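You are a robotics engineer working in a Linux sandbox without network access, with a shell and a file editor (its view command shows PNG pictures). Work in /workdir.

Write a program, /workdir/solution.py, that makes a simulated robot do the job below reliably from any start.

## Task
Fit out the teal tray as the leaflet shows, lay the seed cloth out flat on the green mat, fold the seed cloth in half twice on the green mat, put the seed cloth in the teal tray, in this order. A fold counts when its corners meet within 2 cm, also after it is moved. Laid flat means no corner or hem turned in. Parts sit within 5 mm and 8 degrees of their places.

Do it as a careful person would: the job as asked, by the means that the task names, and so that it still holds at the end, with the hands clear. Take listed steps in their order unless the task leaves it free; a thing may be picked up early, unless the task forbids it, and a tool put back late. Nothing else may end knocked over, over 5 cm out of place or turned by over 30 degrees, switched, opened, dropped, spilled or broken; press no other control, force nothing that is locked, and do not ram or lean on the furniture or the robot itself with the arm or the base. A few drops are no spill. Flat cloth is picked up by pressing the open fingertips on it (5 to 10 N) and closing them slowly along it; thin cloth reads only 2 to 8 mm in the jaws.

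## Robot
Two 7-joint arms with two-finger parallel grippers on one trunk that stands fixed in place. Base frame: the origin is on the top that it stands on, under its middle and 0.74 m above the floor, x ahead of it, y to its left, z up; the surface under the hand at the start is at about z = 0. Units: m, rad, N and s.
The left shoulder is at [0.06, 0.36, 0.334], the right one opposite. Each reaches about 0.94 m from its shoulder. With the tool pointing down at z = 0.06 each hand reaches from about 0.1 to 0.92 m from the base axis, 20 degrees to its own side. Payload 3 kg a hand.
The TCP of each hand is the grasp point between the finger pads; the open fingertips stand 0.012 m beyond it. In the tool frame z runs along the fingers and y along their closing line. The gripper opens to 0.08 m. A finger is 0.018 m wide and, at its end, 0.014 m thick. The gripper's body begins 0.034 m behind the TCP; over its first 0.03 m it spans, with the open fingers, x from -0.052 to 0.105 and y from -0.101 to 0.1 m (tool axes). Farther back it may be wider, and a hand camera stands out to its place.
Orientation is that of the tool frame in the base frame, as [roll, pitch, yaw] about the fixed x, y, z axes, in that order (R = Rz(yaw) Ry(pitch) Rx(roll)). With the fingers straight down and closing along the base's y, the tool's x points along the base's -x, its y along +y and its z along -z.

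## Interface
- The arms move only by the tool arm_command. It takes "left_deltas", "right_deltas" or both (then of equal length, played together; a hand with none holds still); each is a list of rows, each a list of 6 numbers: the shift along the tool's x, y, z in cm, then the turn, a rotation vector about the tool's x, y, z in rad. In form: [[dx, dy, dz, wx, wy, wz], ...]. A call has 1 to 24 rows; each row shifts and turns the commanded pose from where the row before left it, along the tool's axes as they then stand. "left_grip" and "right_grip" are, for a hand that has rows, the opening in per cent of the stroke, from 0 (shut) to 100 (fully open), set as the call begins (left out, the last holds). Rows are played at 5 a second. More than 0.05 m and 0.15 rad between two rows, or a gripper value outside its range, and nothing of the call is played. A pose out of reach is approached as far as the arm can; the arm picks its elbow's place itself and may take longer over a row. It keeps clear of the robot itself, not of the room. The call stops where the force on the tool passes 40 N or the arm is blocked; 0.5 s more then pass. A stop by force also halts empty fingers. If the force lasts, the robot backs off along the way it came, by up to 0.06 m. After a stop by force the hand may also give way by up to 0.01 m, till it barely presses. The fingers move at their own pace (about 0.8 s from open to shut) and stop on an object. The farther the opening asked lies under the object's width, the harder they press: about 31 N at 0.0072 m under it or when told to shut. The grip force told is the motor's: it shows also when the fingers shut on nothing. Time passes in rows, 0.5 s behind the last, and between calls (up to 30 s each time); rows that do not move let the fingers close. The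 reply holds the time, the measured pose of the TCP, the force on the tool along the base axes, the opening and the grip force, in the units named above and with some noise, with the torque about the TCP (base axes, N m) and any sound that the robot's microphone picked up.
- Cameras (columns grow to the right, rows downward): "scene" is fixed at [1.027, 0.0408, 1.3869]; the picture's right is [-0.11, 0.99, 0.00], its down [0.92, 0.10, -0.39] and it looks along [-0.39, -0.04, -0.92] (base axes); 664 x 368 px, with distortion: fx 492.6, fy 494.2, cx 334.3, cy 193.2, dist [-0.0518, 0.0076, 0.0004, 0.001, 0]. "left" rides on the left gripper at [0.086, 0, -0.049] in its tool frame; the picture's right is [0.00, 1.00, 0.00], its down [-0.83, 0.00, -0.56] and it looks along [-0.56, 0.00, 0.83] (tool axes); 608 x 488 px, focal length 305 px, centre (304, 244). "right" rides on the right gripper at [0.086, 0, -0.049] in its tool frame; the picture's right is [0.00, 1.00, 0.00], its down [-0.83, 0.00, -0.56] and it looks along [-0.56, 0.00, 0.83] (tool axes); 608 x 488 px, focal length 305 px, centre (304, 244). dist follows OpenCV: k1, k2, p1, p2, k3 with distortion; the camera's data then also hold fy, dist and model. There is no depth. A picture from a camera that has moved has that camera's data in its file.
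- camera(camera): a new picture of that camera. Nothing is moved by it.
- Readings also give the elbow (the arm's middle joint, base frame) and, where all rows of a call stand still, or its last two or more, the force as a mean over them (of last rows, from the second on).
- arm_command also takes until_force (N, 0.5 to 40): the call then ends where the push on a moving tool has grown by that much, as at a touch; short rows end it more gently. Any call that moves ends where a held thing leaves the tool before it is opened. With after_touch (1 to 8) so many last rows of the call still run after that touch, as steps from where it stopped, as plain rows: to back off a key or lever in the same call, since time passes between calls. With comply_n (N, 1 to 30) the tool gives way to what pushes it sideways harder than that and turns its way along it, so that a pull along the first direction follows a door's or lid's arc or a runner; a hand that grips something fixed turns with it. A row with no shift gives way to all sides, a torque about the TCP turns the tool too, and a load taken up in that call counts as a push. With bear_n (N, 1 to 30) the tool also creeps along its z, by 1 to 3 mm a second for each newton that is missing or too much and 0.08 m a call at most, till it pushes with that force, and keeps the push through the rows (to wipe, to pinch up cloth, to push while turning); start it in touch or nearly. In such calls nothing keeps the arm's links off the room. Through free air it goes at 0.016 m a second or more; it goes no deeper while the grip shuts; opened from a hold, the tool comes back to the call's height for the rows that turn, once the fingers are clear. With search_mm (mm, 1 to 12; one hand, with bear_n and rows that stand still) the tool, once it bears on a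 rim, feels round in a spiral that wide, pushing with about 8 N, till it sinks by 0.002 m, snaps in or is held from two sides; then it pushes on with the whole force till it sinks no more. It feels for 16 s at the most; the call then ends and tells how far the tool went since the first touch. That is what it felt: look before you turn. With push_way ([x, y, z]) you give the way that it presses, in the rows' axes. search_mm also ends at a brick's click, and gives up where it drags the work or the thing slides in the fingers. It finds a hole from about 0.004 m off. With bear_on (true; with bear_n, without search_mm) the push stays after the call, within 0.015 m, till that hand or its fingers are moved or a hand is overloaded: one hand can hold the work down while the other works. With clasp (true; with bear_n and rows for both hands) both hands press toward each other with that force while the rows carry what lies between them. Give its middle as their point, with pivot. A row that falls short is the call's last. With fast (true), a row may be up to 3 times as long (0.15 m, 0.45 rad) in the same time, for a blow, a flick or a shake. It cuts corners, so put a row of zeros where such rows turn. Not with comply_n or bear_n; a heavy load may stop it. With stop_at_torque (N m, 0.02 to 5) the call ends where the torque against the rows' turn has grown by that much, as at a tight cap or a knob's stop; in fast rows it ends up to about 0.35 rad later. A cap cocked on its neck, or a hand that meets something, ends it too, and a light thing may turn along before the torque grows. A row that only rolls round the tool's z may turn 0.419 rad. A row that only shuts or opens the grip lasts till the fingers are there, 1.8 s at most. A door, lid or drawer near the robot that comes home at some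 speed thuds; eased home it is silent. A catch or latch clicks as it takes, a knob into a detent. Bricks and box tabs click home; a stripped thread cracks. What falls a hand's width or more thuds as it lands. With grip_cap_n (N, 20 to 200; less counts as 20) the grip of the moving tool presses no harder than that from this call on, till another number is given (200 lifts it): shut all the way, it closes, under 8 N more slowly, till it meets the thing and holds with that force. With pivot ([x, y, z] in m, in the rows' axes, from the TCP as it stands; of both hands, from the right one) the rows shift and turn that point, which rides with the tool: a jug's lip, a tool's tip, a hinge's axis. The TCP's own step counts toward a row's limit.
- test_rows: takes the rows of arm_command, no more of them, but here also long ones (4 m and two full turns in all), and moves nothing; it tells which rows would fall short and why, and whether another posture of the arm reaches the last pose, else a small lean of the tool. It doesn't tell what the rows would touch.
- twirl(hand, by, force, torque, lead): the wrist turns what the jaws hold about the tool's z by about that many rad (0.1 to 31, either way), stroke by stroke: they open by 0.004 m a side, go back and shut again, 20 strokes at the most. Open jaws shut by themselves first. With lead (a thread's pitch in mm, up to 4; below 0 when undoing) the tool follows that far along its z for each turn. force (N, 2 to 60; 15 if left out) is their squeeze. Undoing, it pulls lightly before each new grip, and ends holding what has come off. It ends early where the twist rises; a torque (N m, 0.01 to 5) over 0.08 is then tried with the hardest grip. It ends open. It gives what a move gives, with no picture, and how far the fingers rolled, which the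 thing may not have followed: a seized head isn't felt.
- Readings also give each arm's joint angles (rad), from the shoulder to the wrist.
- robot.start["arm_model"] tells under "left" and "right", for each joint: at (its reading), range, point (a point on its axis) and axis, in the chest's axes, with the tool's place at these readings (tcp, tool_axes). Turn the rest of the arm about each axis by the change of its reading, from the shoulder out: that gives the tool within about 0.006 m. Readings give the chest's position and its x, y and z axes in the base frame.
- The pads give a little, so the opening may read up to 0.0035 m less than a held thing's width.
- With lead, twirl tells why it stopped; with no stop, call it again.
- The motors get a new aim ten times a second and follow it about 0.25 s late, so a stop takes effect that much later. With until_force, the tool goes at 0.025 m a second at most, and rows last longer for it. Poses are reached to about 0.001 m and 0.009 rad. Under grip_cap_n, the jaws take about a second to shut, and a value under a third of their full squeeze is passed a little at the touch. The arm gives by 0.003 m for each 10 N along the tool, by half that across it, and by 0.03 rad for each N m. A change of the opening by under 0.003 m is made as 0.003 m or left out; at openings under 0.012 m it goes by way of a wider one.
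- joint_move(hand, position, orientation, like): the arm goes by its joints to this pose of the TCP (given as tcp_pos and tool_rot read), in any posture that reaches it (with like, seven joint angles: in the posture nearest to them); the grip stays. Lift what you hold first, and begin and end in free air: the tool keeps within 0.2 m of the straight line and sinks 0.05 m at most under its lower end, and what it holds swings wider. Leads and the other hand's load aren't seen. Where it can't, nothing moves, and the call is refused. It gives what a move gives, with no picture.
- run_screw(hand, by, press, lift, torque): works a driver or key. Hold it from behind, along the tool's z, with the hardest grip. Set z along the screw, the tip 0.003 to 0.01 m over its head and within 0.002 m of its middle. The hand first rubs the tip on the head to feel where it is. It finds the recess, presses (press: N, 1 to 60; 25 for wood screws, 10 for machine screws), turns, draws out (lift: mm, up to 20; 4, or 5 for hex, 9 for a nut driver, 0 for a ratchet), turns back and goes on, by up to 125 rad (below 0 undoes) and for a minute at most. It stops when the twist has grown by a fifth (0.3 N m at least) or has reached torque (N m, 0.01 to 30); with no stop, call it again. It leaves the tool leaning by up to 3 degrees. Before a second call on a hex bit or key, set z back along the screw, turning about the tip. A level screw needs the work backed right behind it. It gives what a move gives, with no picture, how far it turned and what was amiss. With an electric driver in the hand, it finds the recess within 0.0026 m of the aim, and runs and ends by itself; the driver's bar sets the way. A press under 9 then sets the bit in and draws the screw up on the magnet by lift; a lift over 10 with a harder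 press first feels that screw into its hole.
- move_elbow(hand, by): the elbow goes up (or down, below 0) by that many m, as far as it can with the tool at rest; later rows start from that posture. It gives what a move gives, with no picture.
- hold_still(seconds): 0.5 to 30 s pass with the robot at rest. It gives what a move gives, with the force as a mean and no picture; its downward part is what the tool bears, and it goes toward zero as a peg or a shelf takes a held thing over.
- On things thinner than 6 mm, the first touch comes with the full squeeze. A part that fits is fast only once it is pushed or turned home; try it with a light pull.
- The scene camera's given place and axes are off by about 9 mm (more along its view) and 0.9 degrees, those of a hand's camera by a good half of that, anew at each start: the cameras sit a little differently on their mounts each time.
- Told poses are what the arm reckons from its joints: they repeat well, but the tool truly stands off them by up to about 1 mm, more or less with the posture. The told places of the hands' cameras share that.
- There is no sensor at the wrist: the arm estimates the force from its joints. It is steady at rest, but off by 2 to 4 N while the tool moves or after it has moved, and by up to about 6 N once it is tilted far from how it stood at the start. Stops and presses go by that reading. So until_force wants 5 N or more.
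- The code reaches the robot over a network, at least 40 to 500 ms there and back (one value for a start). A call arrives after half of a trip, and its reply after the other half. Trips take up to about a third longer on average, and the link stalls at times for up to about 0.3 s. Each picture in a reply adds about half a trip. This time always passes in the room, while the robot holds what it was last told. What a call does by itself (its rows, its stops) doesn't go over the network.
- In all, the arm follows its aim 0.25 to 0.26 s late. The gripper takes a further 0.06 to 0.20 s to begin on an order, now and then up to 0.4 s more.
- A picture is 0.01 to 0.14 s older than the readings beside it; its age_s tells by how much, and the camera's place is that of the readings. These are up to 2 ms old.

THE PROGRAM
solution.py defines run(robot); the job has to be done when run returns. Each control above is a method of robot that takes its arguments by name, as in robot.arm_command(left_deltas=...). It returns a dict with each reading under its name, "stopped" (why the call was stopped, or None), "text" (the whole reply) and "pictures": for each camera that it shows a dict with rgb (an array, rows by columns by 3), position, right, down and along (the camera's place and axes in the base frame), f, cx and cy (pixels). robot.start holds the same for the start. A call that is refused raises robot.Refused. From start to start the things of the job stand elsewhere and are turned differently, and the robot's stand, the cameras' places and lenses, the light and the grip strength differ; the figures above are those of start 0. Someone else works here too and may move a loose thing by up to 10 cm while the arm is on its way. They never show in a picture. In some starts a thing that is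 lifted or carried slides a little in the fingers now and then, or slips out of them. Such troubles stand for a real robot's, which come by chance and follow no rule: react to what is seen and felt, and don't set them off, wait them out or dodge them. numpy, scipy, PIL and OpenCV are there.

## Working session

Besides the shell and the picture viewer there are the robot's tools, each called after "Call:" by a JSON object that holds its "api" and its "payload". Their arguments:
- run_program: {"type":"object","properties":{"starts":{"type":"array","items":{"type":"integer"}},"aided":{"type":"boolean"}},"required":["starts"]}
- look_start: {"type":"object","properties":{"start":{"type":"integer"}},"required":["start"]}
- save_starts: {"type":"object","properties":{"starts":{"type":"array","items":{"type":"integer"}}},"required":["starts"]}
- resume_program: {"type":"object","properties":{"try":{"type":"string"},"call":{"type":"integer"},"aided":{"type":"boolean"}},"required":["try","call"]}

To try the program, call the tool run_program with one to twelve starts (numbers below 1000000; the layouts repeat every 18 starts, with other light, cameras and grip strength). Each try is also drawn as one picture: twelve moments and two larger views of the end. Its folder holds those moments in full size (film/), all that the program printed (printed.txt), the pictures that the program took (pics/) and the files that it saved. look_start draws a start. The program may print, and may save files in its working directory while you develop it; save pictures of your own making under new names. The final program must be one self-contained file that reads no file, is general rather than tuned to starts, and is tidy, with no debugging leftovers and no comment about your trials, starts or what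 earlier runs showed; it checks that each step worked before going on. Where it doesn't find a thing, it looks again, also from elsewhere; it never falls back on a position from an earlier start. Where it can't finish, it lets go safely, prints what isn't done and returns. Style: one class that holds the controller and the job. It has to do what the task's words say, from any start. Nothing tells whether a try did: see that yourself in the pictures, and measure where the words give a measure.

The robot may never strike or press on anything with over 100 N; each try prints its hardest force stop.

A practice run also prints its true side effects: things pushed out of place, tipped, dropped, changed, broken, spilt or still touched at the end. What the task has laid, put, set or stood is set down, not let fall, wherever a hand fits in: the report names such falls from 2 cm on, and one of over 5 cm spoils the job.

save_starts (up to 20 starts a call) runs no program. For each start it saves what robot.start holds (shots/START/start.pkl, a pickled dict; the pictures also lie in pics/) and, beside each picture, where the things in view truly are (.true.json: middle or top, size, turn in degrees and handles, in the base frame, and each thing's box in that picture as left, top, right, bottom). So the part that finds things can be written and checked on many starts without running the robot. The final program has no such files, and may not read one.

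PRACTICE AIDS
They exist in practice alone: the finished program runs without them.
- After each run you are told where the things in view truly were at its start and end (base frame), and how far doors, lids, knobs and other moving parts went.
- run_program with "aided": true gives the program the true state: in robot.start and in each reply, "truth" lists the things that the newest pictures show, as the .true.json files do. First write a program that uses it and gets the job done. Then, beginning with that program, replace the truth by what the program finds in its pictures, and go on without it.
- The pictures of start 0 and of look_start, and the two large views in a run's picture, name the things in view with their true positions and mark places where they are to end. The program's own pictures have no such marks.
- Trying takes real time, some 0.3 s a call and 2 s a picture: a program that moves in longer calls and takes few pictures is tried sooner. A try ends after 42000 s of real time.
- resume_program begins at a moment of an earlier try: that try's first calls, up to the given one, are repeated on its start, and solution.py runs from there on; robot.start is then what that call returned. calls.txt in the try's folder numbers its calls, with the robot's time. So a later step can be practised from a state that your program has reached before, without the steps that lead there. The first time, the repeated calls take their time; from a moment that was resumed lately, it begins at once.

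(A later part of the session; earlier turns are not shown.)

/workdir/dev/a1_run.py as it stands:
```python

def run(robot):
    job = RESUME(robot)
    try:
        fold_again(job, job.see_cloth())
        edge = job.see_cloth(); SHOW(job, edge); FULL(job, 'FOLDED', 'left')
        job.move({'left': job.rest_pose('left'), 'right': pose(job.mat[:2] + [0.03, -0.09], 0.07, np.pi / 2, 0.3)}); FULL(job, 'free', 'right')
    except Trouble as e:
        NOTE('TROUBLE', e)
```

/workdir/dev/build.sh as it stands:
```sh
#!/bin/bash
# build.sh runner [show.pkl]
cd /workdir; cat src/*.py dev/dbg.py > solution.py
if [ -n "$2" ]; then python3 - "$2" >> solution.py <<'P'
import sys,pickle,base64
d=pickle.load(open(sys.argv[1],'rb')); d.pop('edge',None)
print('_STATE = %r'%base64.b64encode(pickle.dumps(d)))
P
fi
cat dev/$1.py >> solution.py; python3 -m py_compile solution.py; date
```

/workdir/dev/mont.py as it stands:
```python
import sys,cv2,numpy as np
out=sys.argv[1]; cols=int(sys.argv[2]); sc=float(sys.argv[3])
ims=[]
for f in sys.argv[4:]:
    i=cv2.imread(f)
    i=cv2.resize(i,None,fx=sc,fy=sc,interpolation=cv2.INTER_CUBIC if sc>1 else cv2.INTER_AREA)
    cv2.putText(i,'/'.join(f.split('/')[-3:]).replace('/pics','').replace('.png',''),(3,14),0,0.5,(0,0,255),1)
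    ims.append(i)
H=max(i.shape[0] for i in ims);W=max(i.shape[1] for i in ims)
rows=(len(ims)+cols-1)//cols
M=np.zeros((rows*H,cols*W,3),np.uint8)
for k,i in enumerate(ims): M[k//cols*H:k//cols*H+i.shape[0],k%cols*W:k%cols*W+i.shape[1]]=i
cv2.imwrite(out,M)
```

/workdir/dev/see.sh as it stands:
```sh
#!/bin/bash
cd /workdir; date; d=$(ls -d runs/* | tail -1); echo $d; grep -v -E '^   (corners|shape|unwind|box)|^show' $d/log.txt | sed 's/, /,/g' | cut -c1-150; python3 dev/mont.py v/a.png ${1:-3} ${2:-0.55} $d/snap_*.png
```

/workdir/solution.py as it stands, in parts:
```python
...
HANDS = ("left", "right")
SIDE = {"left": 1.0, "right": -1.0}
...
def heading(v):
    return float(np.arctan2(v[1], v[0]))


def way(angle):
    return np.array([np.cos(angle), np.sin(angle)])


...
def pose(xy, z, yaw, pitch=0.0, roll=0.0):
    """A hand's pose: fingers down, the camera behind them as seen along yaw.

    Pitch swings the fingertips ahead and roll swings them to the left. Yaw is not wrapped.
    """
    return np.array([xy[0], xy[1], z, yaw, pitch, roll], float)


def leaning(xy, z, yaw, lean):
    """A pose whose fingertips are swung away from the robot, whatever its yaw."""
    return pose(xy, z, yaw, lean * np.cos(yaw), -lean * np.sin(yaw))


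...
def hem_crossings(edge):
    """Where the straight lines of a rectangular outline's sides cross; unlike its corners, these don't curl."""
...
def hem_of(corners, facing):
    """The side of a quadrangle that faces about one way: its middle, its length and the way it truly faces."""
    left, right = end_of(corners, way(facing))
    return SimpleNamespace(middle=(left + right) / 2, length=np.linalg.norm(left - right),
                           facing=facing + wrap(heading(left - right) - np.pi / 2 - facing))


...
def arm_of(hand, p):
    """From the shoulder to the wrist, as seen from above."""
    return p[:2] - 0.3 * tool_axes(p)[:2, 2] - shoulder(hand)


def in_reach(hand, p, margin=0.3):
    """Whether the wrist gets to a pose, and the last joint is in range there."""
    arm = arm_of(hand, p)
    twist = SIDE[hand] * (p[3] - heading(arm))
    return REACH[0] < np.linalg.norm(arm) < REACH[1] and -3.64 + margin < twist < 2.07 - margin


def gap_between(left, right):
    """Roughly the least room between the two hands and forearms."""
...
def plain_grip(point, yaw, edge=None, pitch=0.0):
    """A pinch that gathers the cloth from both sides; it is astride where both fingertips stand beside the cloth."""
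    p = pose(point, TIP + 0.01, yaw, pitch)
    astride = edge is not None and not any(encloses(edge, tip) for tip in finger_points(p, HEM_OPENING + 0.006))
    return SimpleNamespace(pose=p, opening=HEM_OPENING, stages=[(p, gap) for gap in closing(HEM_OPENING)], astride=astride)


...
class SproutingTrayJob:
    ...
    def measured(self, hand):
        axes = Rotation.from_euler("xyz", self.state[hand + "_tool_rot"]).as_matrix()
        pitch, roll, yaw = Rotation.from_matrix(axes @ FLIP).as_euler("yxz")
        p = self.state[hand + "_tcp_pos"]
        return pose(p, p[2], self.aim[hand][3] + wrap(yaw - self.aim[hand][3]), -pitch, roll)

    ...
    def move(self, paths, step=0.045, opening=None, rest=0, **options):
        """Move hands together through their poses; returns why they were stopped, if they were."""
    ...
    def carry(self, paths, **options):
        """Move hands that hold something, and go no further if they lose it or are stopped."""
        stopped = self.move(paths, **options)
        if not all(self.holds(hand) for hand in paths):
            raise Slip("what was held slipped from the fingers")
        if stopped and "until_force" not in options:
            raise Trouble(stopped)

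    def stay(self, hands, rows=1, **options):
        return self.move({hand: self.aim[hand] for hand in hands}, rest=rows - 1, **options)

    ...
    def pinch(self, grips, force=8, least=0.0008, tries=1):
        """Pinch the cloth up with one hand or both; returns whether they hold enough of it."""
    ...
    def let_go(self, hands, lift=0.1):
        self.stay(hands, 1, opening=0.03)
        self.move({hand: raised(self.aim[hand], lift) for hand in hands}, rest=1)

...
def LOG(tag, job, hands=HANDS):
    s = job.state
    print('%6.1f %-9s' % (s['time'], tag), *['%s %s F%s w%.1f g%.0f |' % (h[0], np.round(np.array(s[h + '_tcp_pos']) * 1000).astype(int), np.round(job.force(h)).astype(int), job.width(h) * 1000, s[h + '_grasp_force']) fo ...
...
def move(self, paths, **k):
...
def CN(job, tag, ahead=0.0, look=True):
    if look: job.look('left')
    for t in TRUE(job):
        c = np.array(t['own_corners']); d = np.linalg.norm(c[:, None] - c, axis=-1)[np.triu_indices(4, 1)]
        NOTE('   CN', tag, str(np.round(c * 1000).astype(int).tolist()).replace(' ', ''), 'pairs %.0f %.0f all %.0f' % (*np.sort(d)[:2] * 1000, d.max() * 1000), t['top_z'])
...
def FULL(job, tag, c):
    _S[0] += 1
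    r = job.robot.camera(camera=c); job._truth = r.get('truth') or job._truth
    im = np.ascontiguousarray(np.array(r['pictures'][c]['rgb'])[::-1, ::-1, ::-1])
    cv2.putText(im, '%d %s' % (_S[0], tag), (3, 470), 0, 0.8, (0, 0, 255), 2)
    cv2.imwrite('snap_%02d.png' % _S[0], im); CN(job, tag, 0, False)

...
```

View /workdir/v/a.png

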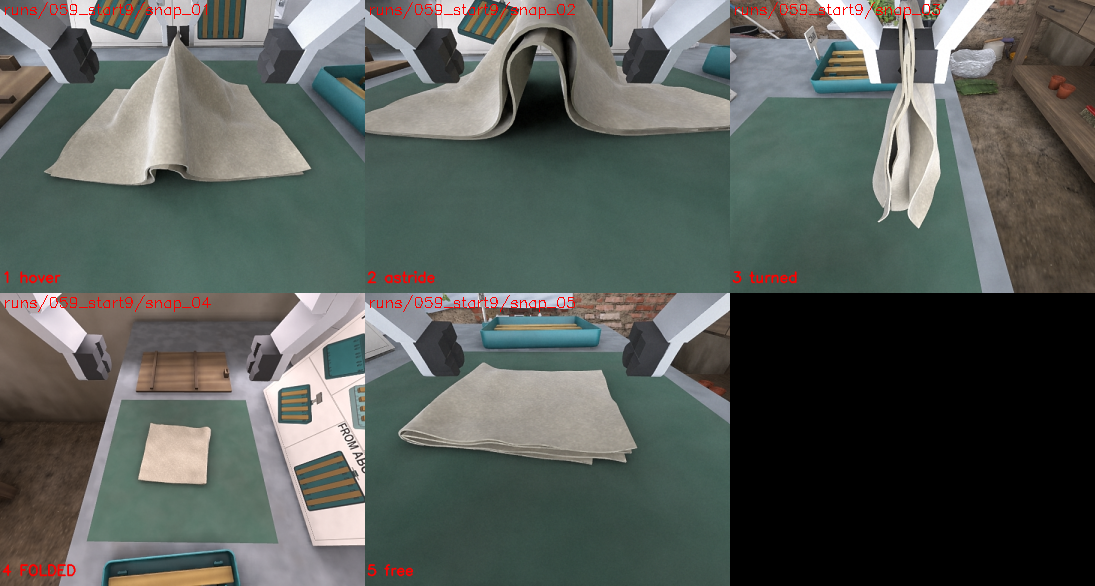

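```bash
cd /workdir && for s in 0 4 5 7 8 9 10 12 17; do echo "== $s"; grep -E "CN (FOLDED|spine|turned|stowed|opened|END)" runs/055_start$s/log.txt | cut -c1-130; grep -B3 "CN spine" runs/055_start$s/log.txt | grep lifted | cut -c1-60; done; cat src/d_cloth_vision.py
```

```text
== 0
   CN FOLDED [[612,-157,6],[615,-151,5],[614,163,1],[613,155,3]] pairs 7 8 all 320 0.009
   CN FOLDED [[613,-146,3],[616,-141,3],[619,-138,10],[619,-142,6]] pairs 4 6 all 12 0.014
   CN spine [[614,-143,4],[617,-138,3],[621,-132,10],[619,-138,7]] pairs 4 6 all 14 0.039
   CN turned [[615,69,4],[618,75,3],[622,81,10],[620,74,6]] pairs 4 7 all 15 0.076
   CN stowed [[604,231,21],[606,230,20],[615,250,26],[609,235,23]] pairs 2 7 all 23 0.05
   CN opened [[603,238,21],[607,235,21],[616,255,25],[608,242,23]] pairs 5 7 all 22 0.044
 640.4 lifted    l [538 -26  30] F[0 0 0] w6.4 g31 | r [ 459
== 4
   CN FOLDED [[613,-103,5],[612,205,7],[611,219,1],[615,-99,1]] pairs 6 15 all 322 0.011
   CN FOLDED [[614,-92,4],[615,-90,5],[613,-84,10],[616,-87,1]] pairs 2 5 all 10 0.015
   CN spine [[615,-100,5],[615,-96,6],[614,-82,10],[617,-95,1]] pairs 4 5 all 19 0.038
   CN turned [[621,95,5],[620,109,6],[621,123,9],[623,100,1]] pairs 7 11 all 28 0.075
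   CN stowed [[610,268,33],[609,282,25],[613,297,24],[611,268,26]] pairs 7 14 all 31 0.048
   CN opened [[610,268,32],[609,282,25],[613,297,24],[611,268,26]] pairs 6 14 all 30 0.038
 788.0 lifted    l [536  27  30] F[ 0 -1  0] w2.9 g37 | r [ 
== 5
   CN FOLDED [[614,-254,1],[616,-244,5],[615,68,2],[614,63,1]] pairs 5 11 all 322 0.011
   CN FOLDED [[615,-240,1],[616,-231,3],[611,-253,6],[613,-238,14]] pairs 9 13 all 23 0.022
   CN spine [[613,-259,1],[615,-251,3],[609,-272,6],[611,-249,15]] pairs 8 13 all 25 0.044
   CN turned [[575,-47,1],[577,-38,3],[570,-55,7],[573,-29,14]] pairs 9 11 all 27 0.081
   CN stowed [[590,119,10],[592,125,18],[586,119,32],[592,138,29]] pairs 10 16 all 27 0.052
   CN opened [[590,119,10],[592,125,18],[586,119,32],[592,138,29]] pairs 10 16 all 27 0.045
 722.5 lifted    l [ 538 -138   29] F[-2  1 -3] w3.2 g40 | r
== 7
   CN FOLDED [[613,68,1],[613,62,3],[615,-251,7],[615,-250,1]] pairs 6 6 all 319 0.009
   CN FOLDED [[620,-250,13],[618,-251,12],[613,-248,3],[613,-247,1]] pairs 2 2 all 14 0.016
   CN spine [[622,-256,14],[621,-258,12],[616,-255,3],[615,-253,1]] pairs 3 3 all 15 0.035
   CN turned [[599,-37,14],[597,-39,12],[592,-38,3],[592,-36,1]] pairs 3 3 all 15 0.071
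   CN stowed [[600,134,34],[600,133,32],[593,132,26],[594,132,21]] pairs 2 5 all 14 0.046
   CN opened [[601,135,33],[601,135,31],[594,134,26],[595,134,20]] pairs 2 6 all 14 0.033
 826.4 lifted    l [ 542 -134   30] F[-1  1  0] w4.7 g34 | r
== 8
   CN FOLDED [[615,-148,18],[613,-151,8],[616,166,1],[617,159,6]] pairs 9 11 all 317 0.018
   CN FOLDED [[618,-141,5],[617,-142,4],[629,-137,10],[628,-138,4]] pairs 2 6 all 14 0.015
== 9
   CN FOLDED [[613,-156,6],[615,162,1],[616,166,9],[616,-148,5]] pairs 9 9 all 322 0.011
== 10
   CN FOLDED [[615,-108,1],[614,206,9],[614,209,11],[617,-100,3]] pairs 4 8 all 317 0.012
   CN FOLDED [[618,-109,1],[612,-119,5],[610,-128,1],[620,-104,2]] pairs 5 10 all 26 0.019
   CN spine [[618,-106,1],[611,-114,7],[611,-126,1],[620,-101,2]] pairs 5 12 all 27 0.045
   CN turned [[618,128,1],[611,122,5],[611,109,1],[620,134,2]] pairs 6 10 all 27 0.08
   CN stowed [[622,287,17],[621,294,20],[618,278,18],[622,304,19]] pairs 8 10 all 26 0.055
   CN opened [[622,293,17],[621,298,20],[618,283,17],[622,309,19]] pairs 6 11 all 26 0.052
1125.7 lifted    l [542  -3  30] F[ 0 -2  0] w3.3 g29 | r [ 
== 12
   CN FOLDED [[615,61,6],[613,-250,3],[613,-256,1],[613,57,5]] pairs 5 6 all 317 0.011
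   CN FOLDED [[598,-256,11],[625,-233,3],[625,-239,1],[612,-248,8]] pairs 6 16 all 36 0.022
   CN spine [[599,-255,11],[626,-232,3],[626,-238,1],[612,-240,7]] pairs 6 15 all 36 0.041
   CN turned [[552,-54,12],[580,-44,3],[579,-50,1],[567,-39,6]] pairs 6 14 all 31 0.078
   CN stowed [[585,116,33],[607,118,23],[605,113,25],[599,129,26]] pairs 6 14 all 24 0.05
   CN opened [[586,118,33],[608,120,23],[606,115,25],[600,131,25]] pairs 6 14 all 24 0.048
 766.0 lifted    l [ 542 -132   29] F[3 1 1] w3.2 g24 | r [ 
== 17
   CN FOLDED [[615,-102,7],[615,210,5],[614,216,4],[614,-102,1]] pairs 6 6 all 318 0.01
   CN FOLDED [[606,-104,3],[611,-122,9],[612,-120,11],[606,-103,1]] pairs 2 3 all 21 0.021
   CN spine [[607,-112,3],[609,-125,11],[611,-123,13],[606,-111,1]] pairs 2 3 all 18 0.046
   CN turned [[602,128,3],[605,115,11],[607,118,13],[602,129,1]] pairs 2 4 all 17 0.083
   CN stowed [[612,290,18],[614,278,26],[616,280,28],[611,288,17]] pairs 2 3 all 15 0.059
   CN opened [[612,291,18],[613,279,26],[616,281,28],[610,289,17]] pairs 3 4 all 15 0.049
 752.2 lifted    l [533  -9  29] F[ 3 -3  1] w5.5 g26 | r [ 
# ---------------------------------------------------------------- the cloth

def pale_mask(rgb, bright):
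    """Cream cloth and paper, as against the grey table, the mat, wood and the tray."""
    red, blue = chroma(rgb, 1.0)
    return ((cv2.GaussianBlur(rgb[..., 0], (0, 0), 1.0) > bright) | (blue - red > 0.07)) & (blue - red < 0.34) & (red < 0.08)


def locate_leaflet(views, mat):
    """The line of the leaflet's foot, as its outward normal and its distance along that, or None."""
    grid = table_grid(mat[:2] + [-0.36, -0.26], mat[:2] + [-0.08, 0.26], 0.002)
    falls = []
    for view in views:
        light = hide_fingers(view, np.log(cv2.GaussianBlur(view.rgb[..., 0], (0, 0), 1.0) + 4))
        light = sample(light, project(view, at(grid, 0.0)), np.nan)
        falls.append(np.clip((light[:-4] - light[4:]) / 0.15, -1, 1))
    fall = np.nan_to_num(np.fmin.reduce(falls))
    points = grid[2:-2]
    off_mat_edge = np.abs((points - mat[:2]) @ way(mat[2]) + mat[3] / 2) > 0.007
    points, fall = points[(fall > 0.3) & off_mat_edge], fall[(fall > 0.3) & off_mat_edge]
    lines = []
    for angle in np.radians(np.arange(-35, 35.1, 0.5)):
        votes = np.convolve(np.histogram(points @ way(angle), 250, (0.1, 0.6), weights=fall)[0], np.ones(4), "same")
        lines.append((votes.max(), angle, 0.104 + 0.002 * votes.argmax()))
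    votes, angle, depth = max(lines)
    return SimpleNamespace(normal=way(angle), depth=depth) if votes > 200 else None


def cloth_outline(views, mat, leaflet, beyond=None):
    """The outline of the cloth on the table, anticlockwise in 2 mm steps, or None.

    With beyond, a point and a direction, only the part that lies ahead of that point counts.
    """
    grid = table_grid(mat[:2] - [0.26, 0.32], mat[:2] + [0.22, 0.32], 0.001)
    on_mat = np.abs((grid - mat[:2]) @ turned(mat[2])[:2, :2]).max(-1) < mat[3] / 2 - 0.003
    maps = []
    for view in views:
        pixels = project(view, at(grid, 0.002))
        smooth = cv2.GaussianBlur(view.rgb, (0, 0), 0.7)
        redness = hide_fingers(view, (smooth[..., 0] + 4) / (smooth[..., 1] + 4))
        over_mat = np.clip((sample(redness, pixels, np.nan) - 0.80) / 0.24, 0, 1)
        light = np.median(np.append(sample(smooth[..., 0], pixels)[on_mat & (over_mat > 0.9)], 255.0))
        over_table = sample(hide_fingers(view, pale_mask(view.rgb, 0.88 * light)), pixels, np.nan)
        maps.append(np.where(on_mat, over_mat, over_table))
    maps = np.array(maps)
    cloth = (np.nan_to_num(maps, nan=1.0).min(0) > 0.5) & np.isfinite(maps).any(0)
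    if leaflet is not None:
        cloth &= grid @ leaflet.normal > leaflet.depth + 0.004
    if beyond is not None:
        cloth &= (grid - beyond[0]) @ beyond[1] > 0
    cloth = cv2.morphologyEx(cloth.astype(np.uint8), cv2.MORPH_CLOSE, np.ones((3, 3)))
    cloth = cv2.morphologyEx(cloth, cv2.MORPH_OPEN, np.ones((4, 4)), anchor=(1, 1))
    count, labels = cv2.connectedComponents(cloth)
    if count < 2:
        return None
    return evened(contour_of(labels == 1 + np.bincount(labels[on_mat], minlength=count)[1:].argmax(), grid))


def outline_in_tray(view, tray):
    """The outline of the cloth as far as it lies over the tray, or None."""
    grid = table_grid(tray[:2] - 0.16, tray[:2] + 0.16, 0.001)
    red, blue = chroma(view.rgb, 0.8)
    pale = sample(hide_fingers(view, (blue - red > -0.2) & (blue - red < 0.45)), project(view, at(grid, 0.022))) > 0.5
    pale &= covered(grid - tray[:2], tray[3], TRAY - 0.004, 0.001) > 0.5
    return evened(contour_of(cv2.morphologyEx(pale.astype(np.uint8), cv2.MORPH_OPEN, np.ones((9, 9))), grid))


def evened(edge):
    """A contour made smooth and anticlockwise, in 2 mm steps, or None if it is too small for the cloth."""
    if edge is None or abs(area_of(edge)) < 0.002:
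        return None
    edge = edge if area_of(edge) > 0 else edge[::-1]
    edge = np.mean([np.roll(edge, k, 0) for k in (-1, 0, 1)], 0)
    run = np.append(0, np.cumsum(np.linalg.norm(np.roll(edge, -1, 0) - edge, axis=1)))
    steps = np.linspace(0, run[-1], round(run[-1] / 0.002), endpoint=False)
    return np.column_stack([np.interp(steps, run, np.append(edge[:, k], edge[0, k])) for k in (0, 1)])


def inner_angles(edge, span):
    ahead, behind = np.roll(edge, -span, 0) - edge, np.roll(edge, span, 0) - edge
    return np.degrees(np.arctan2(cross(ahead, behind), (ahead * behind).sum(1)) % (2 * np.pi))


def cloth_tips(edge):
    """The outline's pointed places, each with how much it looks like a free corner of the cloth."""
    fine, coarse = inner_angles(edge, 8), inner_angles(edge, 17)
    mean = 0.6 * fine + 0.4 * coarse
    lowest = np.min([np.roll(mean, k) for k in range(-9, 10)], 0)
    tips = []
    for k in np.flatnonzero((mean <= lowest) & (mean < 158)):
        inward = unit(unit(edge[(k + 14) % len(edge)] - edge[k]) + unit(edge[k - 14] - edge[k]))
        square = np.exp(-((fine[k] - 96) / 16) ** 2 - ((coarse[k] - 92) / 13) ** 2)
        sharp = 0.45 / (1 + np.exp((min(fine[k], coarse[k]) - 100) / 8))
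        tips.append(SimpleNamespace(index=k, point=edge[k], inward=inward, angle=mean[k],
                                    corner=max(square, sharp, 0.03)))
    return tips


def hem_between(edge, a, b):
    """How far the outline strays from the straight line between two of its tips."""
    if (b.index - a.index) % len(edge) > len(edge) / 2:
        a, b = b, a
    part = np.roll(edge, -a.index, 0)[:(b.index - a.index) % len(edge) + 1]
    return np.abs(cross(unit(b.point - a.point), part - a.point)).max()


def four_corners(edge):
    """The corners of a roughly rectangular outline, anticlockwise."""
    turn = np.radians(cv2.minAreaRect(edge.astype(np.float32))[2])
    return np.array([edge[np.argmax(edge @ way(turn + (k + 0.5) * np.pi / 2))] for k in range(4)])


def hem_crossings(edge):
    """Where the straight lines of a rectangular outline's sides cross; unlike its corners, these don't curl."""
    corners, lines = four_corners(edge), []
    for a, b in zip(corners, np.roll(corners, -1, 0)):
        off = edge - (a + b) / 2
        side = edge[(np.abs(off @ unit(b - a)) < 0.42 * np.linalg.norm(b - a)) & (np.abs(cross(unit(b - a), off)) < 0.025)]
        *along, x, y = cv2.fitLine(1000 * np.vstack([a, side, b]).astype(np.float32), cv2.DIST_HUBER, 0, 0.01, 0.001).ravel()
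        lines.append([*left_of(along), left_of(along) @ [x, y] / 1000])
    pairs = np.stack([np.roll(lines, 1, 0), lines], 1)
    return np.linalg.solve(pairs[..., :2], pairs[..., 2:])[..., 0]


def shape_of(edge):
    """An outline as a quadrangle: its corners, their angles, its sides and the deepest dent in each."""
    corners = four_corners(edge)
    places = [np.argmin(np.linalg.norm(edge - corner, axis=1)) for corner in corners]
    sides = np.roll(corners, -1, 0) - corners
    dents = []
    for place, following, side in zip(places, np.roll(places, -1), sides):
        part = np.roll(edge, -place, 0)[:(following - place) % len(edge) + 1]
        depths = cross(unit(side), part - part[0])
        dents.append((depths.max(), part[depths.argmax()]))
    return SimpleNamespace(corners=corners, angles=inner_angles(edge, 8)[places], sides=sides,
                           lengths=np.linalg.norm(sides, axis=1), dents=dents, area=area_of(edge) / CLOTH ** 2)


def is_open(shape):
    return shape.area > 0.82 and shape.lengths.min() > CLOTH - 0.075 and max(depth for depth, _ in shape.dents) < 0.04


def lies_flat(shape):
    return (shape.area > 0.97 and shape.lengths.min() > CLOTH - 0.019 and shape.angles.max() < 122
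            and max(depth for depth, _ in shape.dents) < 0.009)


def is_folded(edge, folds):
    """Whether an outline is that of the cloth folded squarely in half, once or twice."""
    sides = np.sort(cv2.minAreaRect(1000 * edge.astype(np.float32))[1]) / 1000
    excess = sides - CLOTH / np.array([2, folds])
    NOTE('   box', np.round(sides * 1000), round(area_of(edge) / sides.prod(), 3))
    return -0.014 < excess.min() and excess.max() < 0.015 and area_of(edge) > (0.97 - 0.025 * folds) * sides.prod()


def flaws_of(shape):
    """Where an open cloth falls short of its square: the points that its hems should reach, each with the way out."""
    flaws = []
    for k, (corner, side, length, (depth, dent)) in enumerate(zip(shape.corners, shape.sides, shape.lengths, shape.dents)):
        along, lack = unit(side), min(CLOTH - length, 0.02)
        inward = left_of(along)
        if shape.angles[k] > 114:
            outward = unit(unit(shape.sides[k - 1]) - along)
            flaws.append((0, corner + 0.012 * outward, outward))
        if lack > 0.01:
            flaws += [(1, corner + 0.018 * inward - lack * along, -along), (1, corner + side + 0.018 * inward + lack * along, along)]
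        if depth > 0.007:
            flaws.append((2, dent - depth * inward, -inward))
    return [flaw[1:] for flaw in sorted(flaws, key=lambda flaw: (flaw[0], flaw[2][0]))]


def end_of(corners, direction):
    """The two corners that lie farthest in a direction, the left one first."""
    pair = corners[np.argsort(corners @ direction)[2:]]
    return pair[np.argsort(-pair @ left_of(direction))]


def hem_of(corners, facing):
    """The side of a quadrangle that faces about one way: its middle, its length and the way it truly faces."""
    left, right = end_of(corners, way(facing))
    return SimpleNamespace(middle=(left + right) / 2, length=np.linalg.norm(left - right),
                           facing=facing + wrap(heading(left - right) - np.pi / 2 - facing))


def encloses(edge, point):
    return cv2.pointPolygonTest(edge.astype(np.float32), (float(point[0]), float(point[1])), False) >= 0


def chord(edge, point, direction):
    """How far the cloth reaches from a point of its outline, up to 6 cm."""
    return next((d for d in np.arange(0.008, 0.06, 0.002) if not encloses(edge, point + d * direction)), 0.06)


def pair_worth(edge, a, b, held):
    """How much stretching the cloth between two tips promises, given where it was last let go.

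    The best is two neighbouring corners. Next come the two ends of a long roll, which are opposite
    corners and let the other two hang out, and then a corner and a far point of its hem. The tip
    that trailed last is a corner, and the line to it from a single held point a diagonal.
    """
    span = np.linalg.norm(a.point - b.point)
    if span > 1.15 * CLOTH and area_of(edge) < 0.5 * CLOTH ** 2 and len(held) < 2:
        return 1.0
    if not 0.13 < span < 1.07 * CLOTH:
        return 0.0
    corner, was_held, aside = [a.corner, b.corner], [False, False], 1.0
    if len(held):
        away = np.linalg.norm(edge - held[0], axis=1) if len(held) == 1 else np.abs(cross(unit(held[0] - held[1]), edge - held[1]))
        for k, tip in enumerate((a, b)):
            trailing = np.clip(1 - (away.max() - away[tip.index]) / 0.06, 0, 1)
            was_held[k] = away[tip.index] < 0.045
            corner[k] = 0.6 * corner[k] if was_held[k] else max(corner[k], 0.9 * trailing * (tip.angle < 125))
        if len(held) == 1:
            axis = unit(edge[away.argmax()] - held[0])
            aside = np.clip(max(abs(cross(axis, tip.point - held[0])) for tip in (a, b)) / 0.08, 0.1, 1)
    straight = np.exp(-(hem_between(edge, a, b) / 0.018) ** 2)
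    neighbours = corner[0] * corner[1] * np.exp(-((span - CLOTH) / 0.05) ** 2)
    worth = min(span / CLOTH, 1) * (0.25 + max(corner)) * (0.55 + 0.45 * straight) + neighbours + 0.3 * min(corner)
    return worth * aside * (0.3 if all(was_held) else 1.0)
```

```bash
cd /workdir && ls runs/056_start9 runs/057_start9; grep CN runs/056_start9/log.txt | cut -c1-120; python3 dev/mont.py v/a.png 4 0.6 runs/056_start9/snap_*.png;  python3 dev/mont.py v/b.png 3 1.0 runs/058_start9/snap_02.png runs/059_start9/snap_02.png runs/059_start9/snap_03.png
```

```text
runs/056_start9:
calls.txt
film
film.png
log.txt
pics
printed.txt
snap_01.png
snap_02.png
snap_03.png
snap_04.png
snap_05.png
snap_06.png
solution.py

runs/057_start9:
calls.txt
film
film.png
log.txt
pics
printed.txt
show_01.pkl
show_01.png
snap_01.png
snap_02.png
snap_03.png
snap_04.png
snap_05.png
snap_06.png
snap_07.png
snap_08.png
solution.py
   CN pinched2 [[598,-152,6],[601,157,1],[600,161,9],[601,-145,5]] pairs 8 9 all 313 0.029
```

View /workdir/v/a.png

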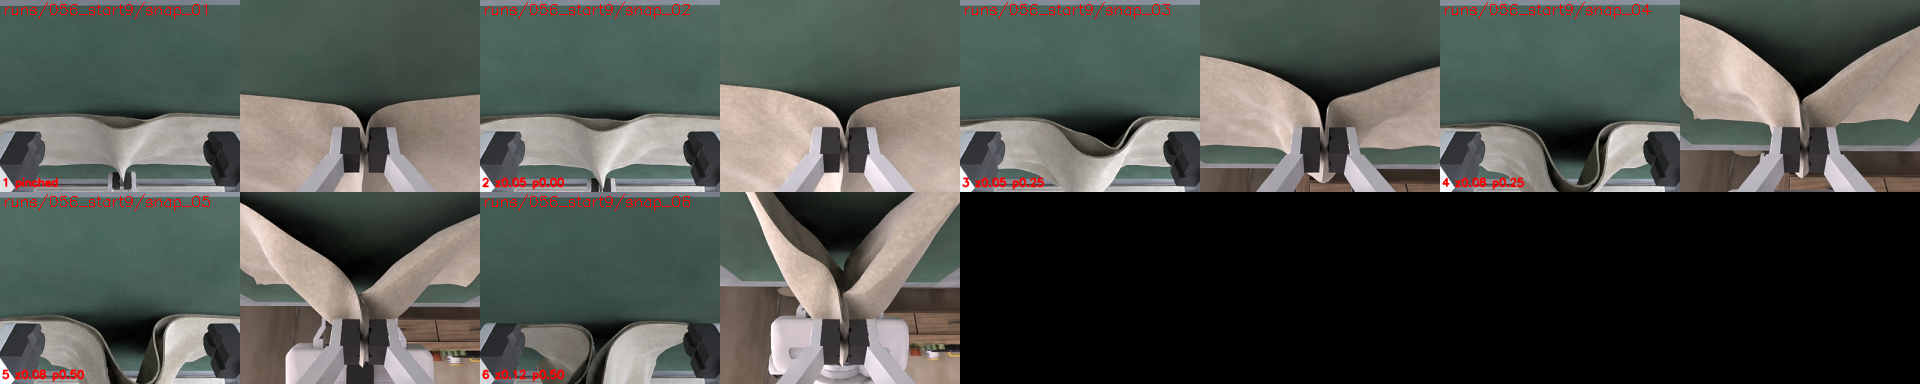

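View /workdir/v/b.png

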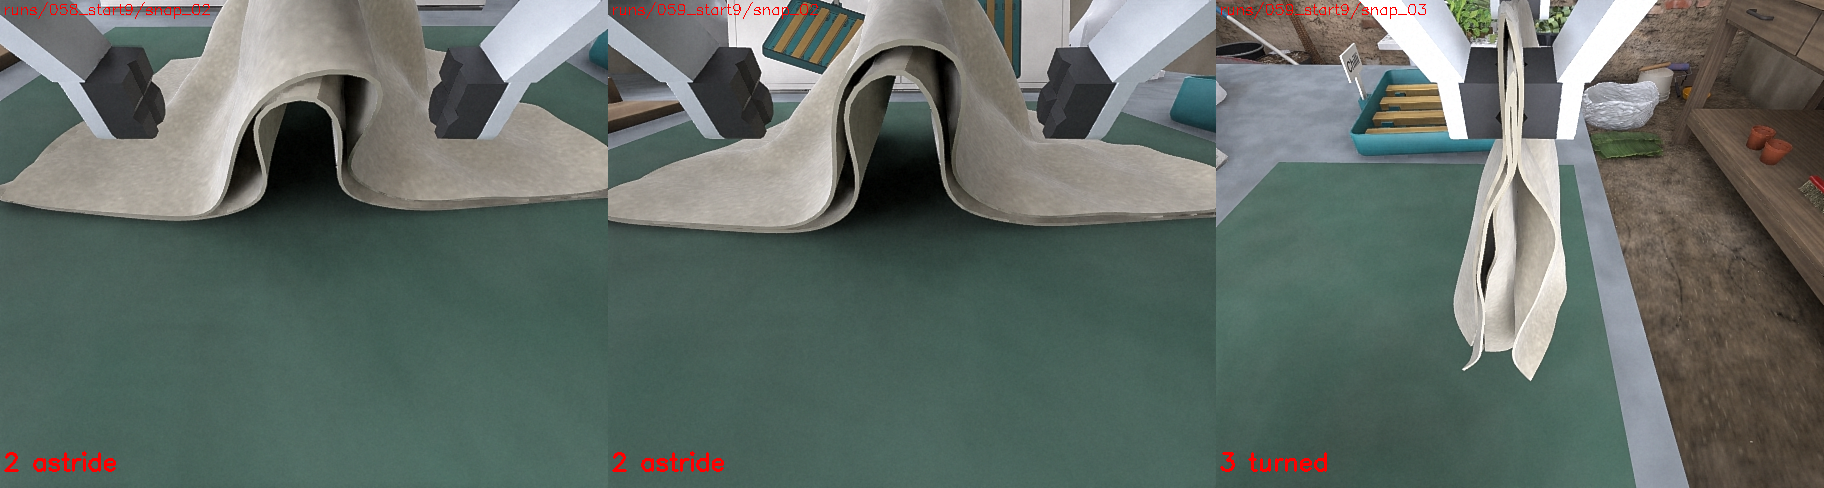

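```bash
cd /workdir && python3 - <<'E'
import cv2,numpy as np
a=cv2.imread('runs/059_start9/snap_05.png')[170:310,40:470]
b=cv2.imread('runs/059_start9/snap_03.png')[0:400,220:370]
a=cv2.resize(a,None,fx=3,fy=3,interpolation=cv2.INTER_CUBIC); b=cv2.resize(np.rot90(b),None,fx=3.225,fy=3.225,interpolation=cv2.INTER_CUBIC)
cv2.imwrite('v/a.png',np.vstack([a,b[:,:a.shape[1]]]))
E
```

```text
(no output)
```

View /workdir/v/a.png

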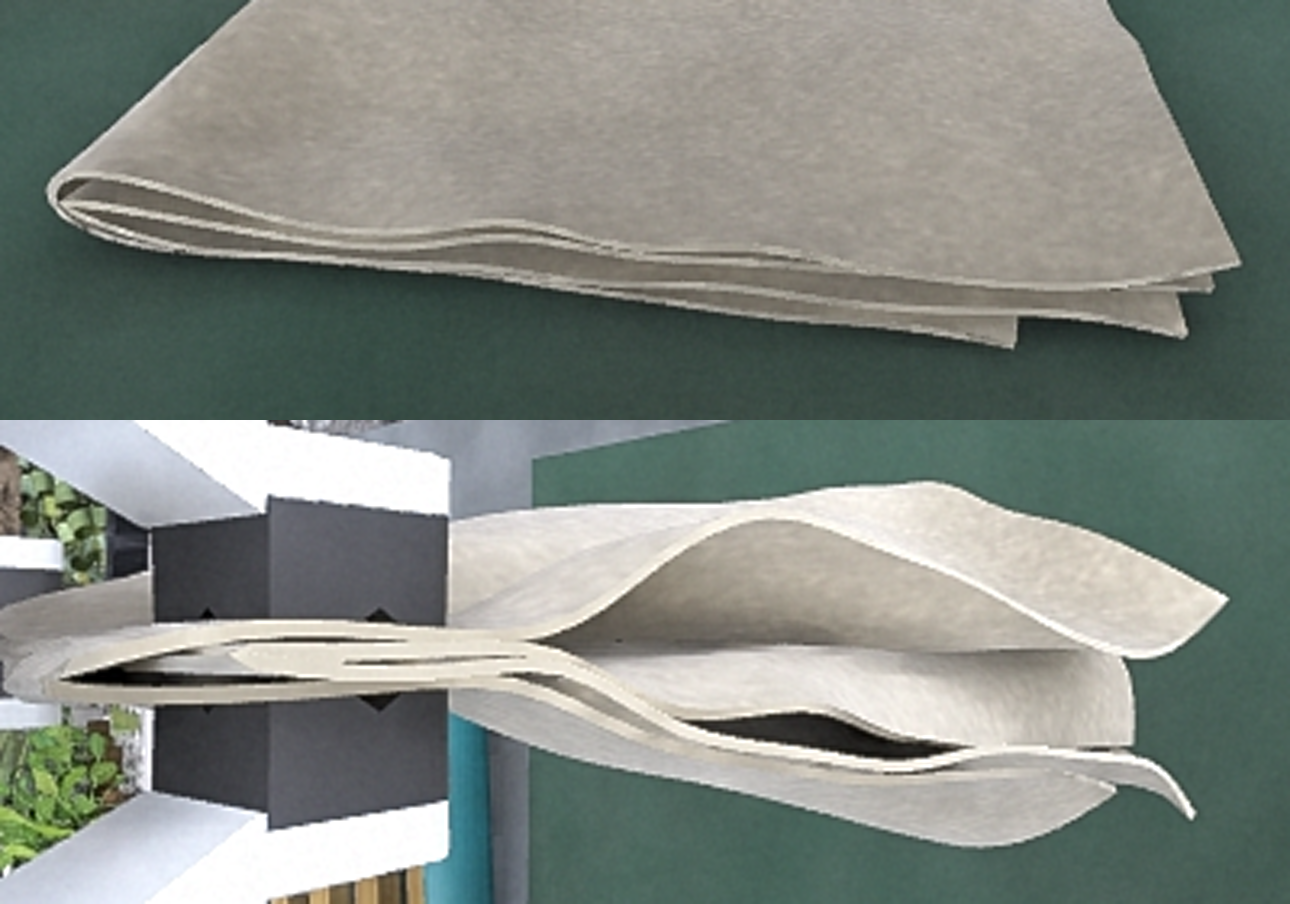

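```bash
cd /workdir && cat > dev/fold2.py <<'E'

def fold_again(job, edge, H=0.09, HF=0.07, DOWN=0.046, OPEN=0.04, snaps=True):
    shot = (lambda tag: FULL(job, tag, 'right')) if snaps else (lambda tag: CN(job, tag))
    c = hem_crossings(edge)
    sp, op = hem_of(c, np.pi), hem_of(c, 0.0); t = heading(op.middle - sp.middle); u = way(t)
    R, F = sp.middle + 0.009 * u, op.middle - 0.02 * u
    m = job.mat[:2]; P = 0.15
    grips = {'left': plain_grip(R, t, None, 0.25), 'right': plain_grip(F, t + np.pi, None, 0.25)}
    if not job.pinch(grips, tries=3): return False
    shot('pinched2')
    job.carry({'left': pose(R, H, t, 0.35), 'right': pose(F - 0.002 * u, HF, t + np.pi, 0.35)}, step=0.015, rest=1)
    shot('tent')
    job.stay(['right'], 1, opening=OPEN)
    shot('open')
    job.move({'right': pose(F - 0.004 * u, DOWN, t + np.pi, 0.45)}, step=0.01, rest=1)
    shot('down')
    for o in (0.026, 0.013, 0.0): job.stay(['right'], 1, opening=o)
    LOG('shut', job)
    span = np.linalg.norm((job.measured('left') - job.measured('right'))[:3])
    def line(mid, z, turn, lean=0.0, P=P):
        out = {}
        for h in HANDS:
            p = leaning(mid - SIDE[h] * span / 2 * way(turn), z, turn + np.pi * (h == 'right'), lean); p[4] += P; out[h] = p
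        return out
    def through(*stops):
        L = [line(*s) for s in stops]; return {h: [l[h] for l in L] for h in HANDS}
    M = R + span / 2 * u; Q = -np.pi / 2
    job.carry(through((M, 0.12, t, 0, 0.3), (M, 0.19, t, 0, 0.3)), step=0.015, rest=1)
    job.carry(through(*[(M + k * (m + [0.12, 0] - M), 0.19, t + k * (Q - t), 0, 0.3 - 0.15 * k * k) for k in np.linspace(0, 1, 9)[1:]]), step=0.02)
    shot('turned')
    job.carry(through((m + [0.25, 0], 0.19, Q, 0.3), (m + [0.25, 0], 0.11, Q, 0.3)), step=0.02, rest=2)
    job.carry(through((m + [0.2, 0], 0.075, Q, 0.3), (m + [0.02, 0], 0.035, Q), (m + [-0.035, 0], 0.024, Q)), step=0.015); LOG('laid', job)
    job.let_go(HANDS)
    return True
E
cat dev/fold2.py dev/a1_run.py > dev/a1.py; dev/build.sh a1 runs/055_start9/show_09.pkl; python3 - <<'E'
import solution as s, numpy as np
for P in (0.15,0.2,0.25,0.3,0.35):
  for y in (-0.095,0.005,0.055):
    l=s.pose((0.468,y),0.02,0,P); r=s.pose((0.595,y),0.02,np.pi,P)
    print(P,y,round(s.gap_between(l,r),3), s.in_reach('left',l), s.in_reach('right',r), np.linalg.norm(s.arm_of('left',l)).round(3), np.linalg.norm(s.arm_of('right',r)).round(3))
E
```

```text
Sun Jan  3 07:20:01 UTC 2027
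0.15 -0.095 -0.011 True True 0.582 0.638
0.15 0.005 0.008 True True 0.508 0.685
0.15 0.055 0.016 True True 0.474 0.713
0.2 -0.095 0.003 True True 0.573 0.651
0.2 0.005 0.023 True True 0.497 0.698
0.2 0.055 0.033 True True 0.463 0.725
0.25 -0.095 0.016 True True 0.564 0.664
0.25 0.005 0.038 True True 0.487 0.71
0.25 0.055 0.038 True True 0.452 0.737
0.3 -0.095 0.028 True True 0.556 0.678
0.3 0.005 0.043 True True 0.477 0.723
0.3 0.055 0.043 True True 0.442 0.749
0.35 -0.095 0.039 True True 0.548 0.691
0.35 0.005 0.048 True True 0.468 0.735
0.35 0.055 0.048 True True 0.431 0.761
```

Call:
{"api": "resume_program", "payload": {"try": "055_start9", "call": 395, "aided": true}}

```text
start 9: the program ran to its end; ended at 719 s after 38 calls; force stops 0; side effects: none; picture: runs/060_start9/film.png
truly, at the start (base frame, m): teal tray middle [0.514, 0.329, 0.016], turned 95.0 degrees; bamboo lath middle [0.581, -0.47, 0.011], turned -138.0 degrees; bamboo lath middle [0.539, -0.342, 0.022], turned 90.0 degrees; bamboo lath middle [0.539, -0.288, 0.022], turned 90.0 degrees; bamboo lath middle [0.509, -0.213, 0.016], turned 76.0 degrees; white seed label middle [0.37, -0.286, 0.049], turned 90.0 degrees; seed cloth middle [0.452, -0.017, 0.021], its own corners [[0.558, -0.043, 0.018], [0.473, -0.025, 0.001], [0.359, -0.014, 0.001], [0.484, -0.042, 0.034]], 17% lying open; green mat top [0.51, 0.005, 0.0], turned 90.0 degrees; teal tray top [0.521, 0.33, 0.016], turned 95.0 degrees; parts board middle [0.509, -0.315, 0.014], turned 90.0 degrees; leaflet middle [0.163, -0.013, 0.133], turned 91.0 degrees
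truly, at the end (base frame, m): teal tray middle [0.514, 0.329, 0.016], turned 95.0 degrees; bamboo lath middle [0.528, 0.253, 0.01], turned -85.0 degrees; bamboo lath middle [0.524, 0.304, 0.01], turned 95.0 degrees; bamboo lath middle [0.518, 0.356, 0.01], turned 95.0 degrees; bamboo lath middle [0.511, 0.407, 0.01], turned 96.0 degrees; white seed label middle [0.399, 0.318, 0.053], turned 94.0 degrees; seed cloth middle [0.53, -0.012, 0.004], its own corners [[0.603, -0.09, 0.001], [0.608, -0.084, 0.005], [0.594, -0.097, 0.014], [0.579, -0.099, 0.003]], 27% lying open; green mat top [0.51, 0.005, 0.0], turned 90.0 degrees; teal tray top [0.521, 0.33, 0.016], turned 95.0 degrees; parts board middle [0.509, -0.315, 0.014], turned 90.0 degrees; leaflet middle [0.163, -0.013, 0.133], turned 91.0 degrees
```

```bash
cd /workdir && dev/see.sh 4 0.7;  grep SHORT $(ls -d runs/* | tail -1)/log.txt | cut -c140-500
```

```text
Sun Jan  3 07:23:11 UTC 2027
runs/060_start9
 675.1 pressed   l [470   4  16] F[0 1 3] w44.1 g0 | r [597   3  16] F[2 0 5] w44.1 g0 |  rt12
 682.9 pinch     l [468   5  16] F[3 2 7] w4.1 g14 | r [597   3  16] F[1 3 6] w2.3 g41 |  rt44
 683.9 lifted    l [467   5  27] F[2 1 0] w4.1 g14 | r [596   2  26] F[-1  1  0] w2.3 g41 |  rt49
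   CN pinched2 [[605,-149,7],[607,155,1],[618,143,11],[614,-134,3]] pairs 18 19 all 304 0.028
   CN tent [[595,-125,7],[601,127,1],[611,115,13],[604,-111,2]] pairs 17 20 all 252 0.091
   CN open [[592,-123,7],[599,122,1],[609,109,12],[600,-108,2]] pairs 18 20 all 245 0.091
   CN down [[592,-123,7],[599,122,1],[609,109,12],[600,-108,2]] pairs 18 20 all 245 0.091
 692.1 shut      l [468   4  89] F[-1  0  0] w4.1 g13 | r [594   3  46] F[0 0 0] w3.8 g42 |  rt76
   CN turned [[618,-84,35],[624,-72,33],[650,-95,52],[625,-88,56]] pairs 14 22 all 40 0.206
 707.1 laid      l [474  71  24] F[ 0 -3  1] w3.8 g12 | r [477 -62  28] F[4 3 6] w3.8 g41 |  rt143
   CN FOLDED [[603,-90,1],[608,-84,5],[594,-97,14],[579,-99,3]] pairs 9 17 all 33 0.02
   CN free [[603,-90,1],[608,-84,5],[594,-97,14],[579,-99,3]] pairs 9 17 all 33 0.02
```

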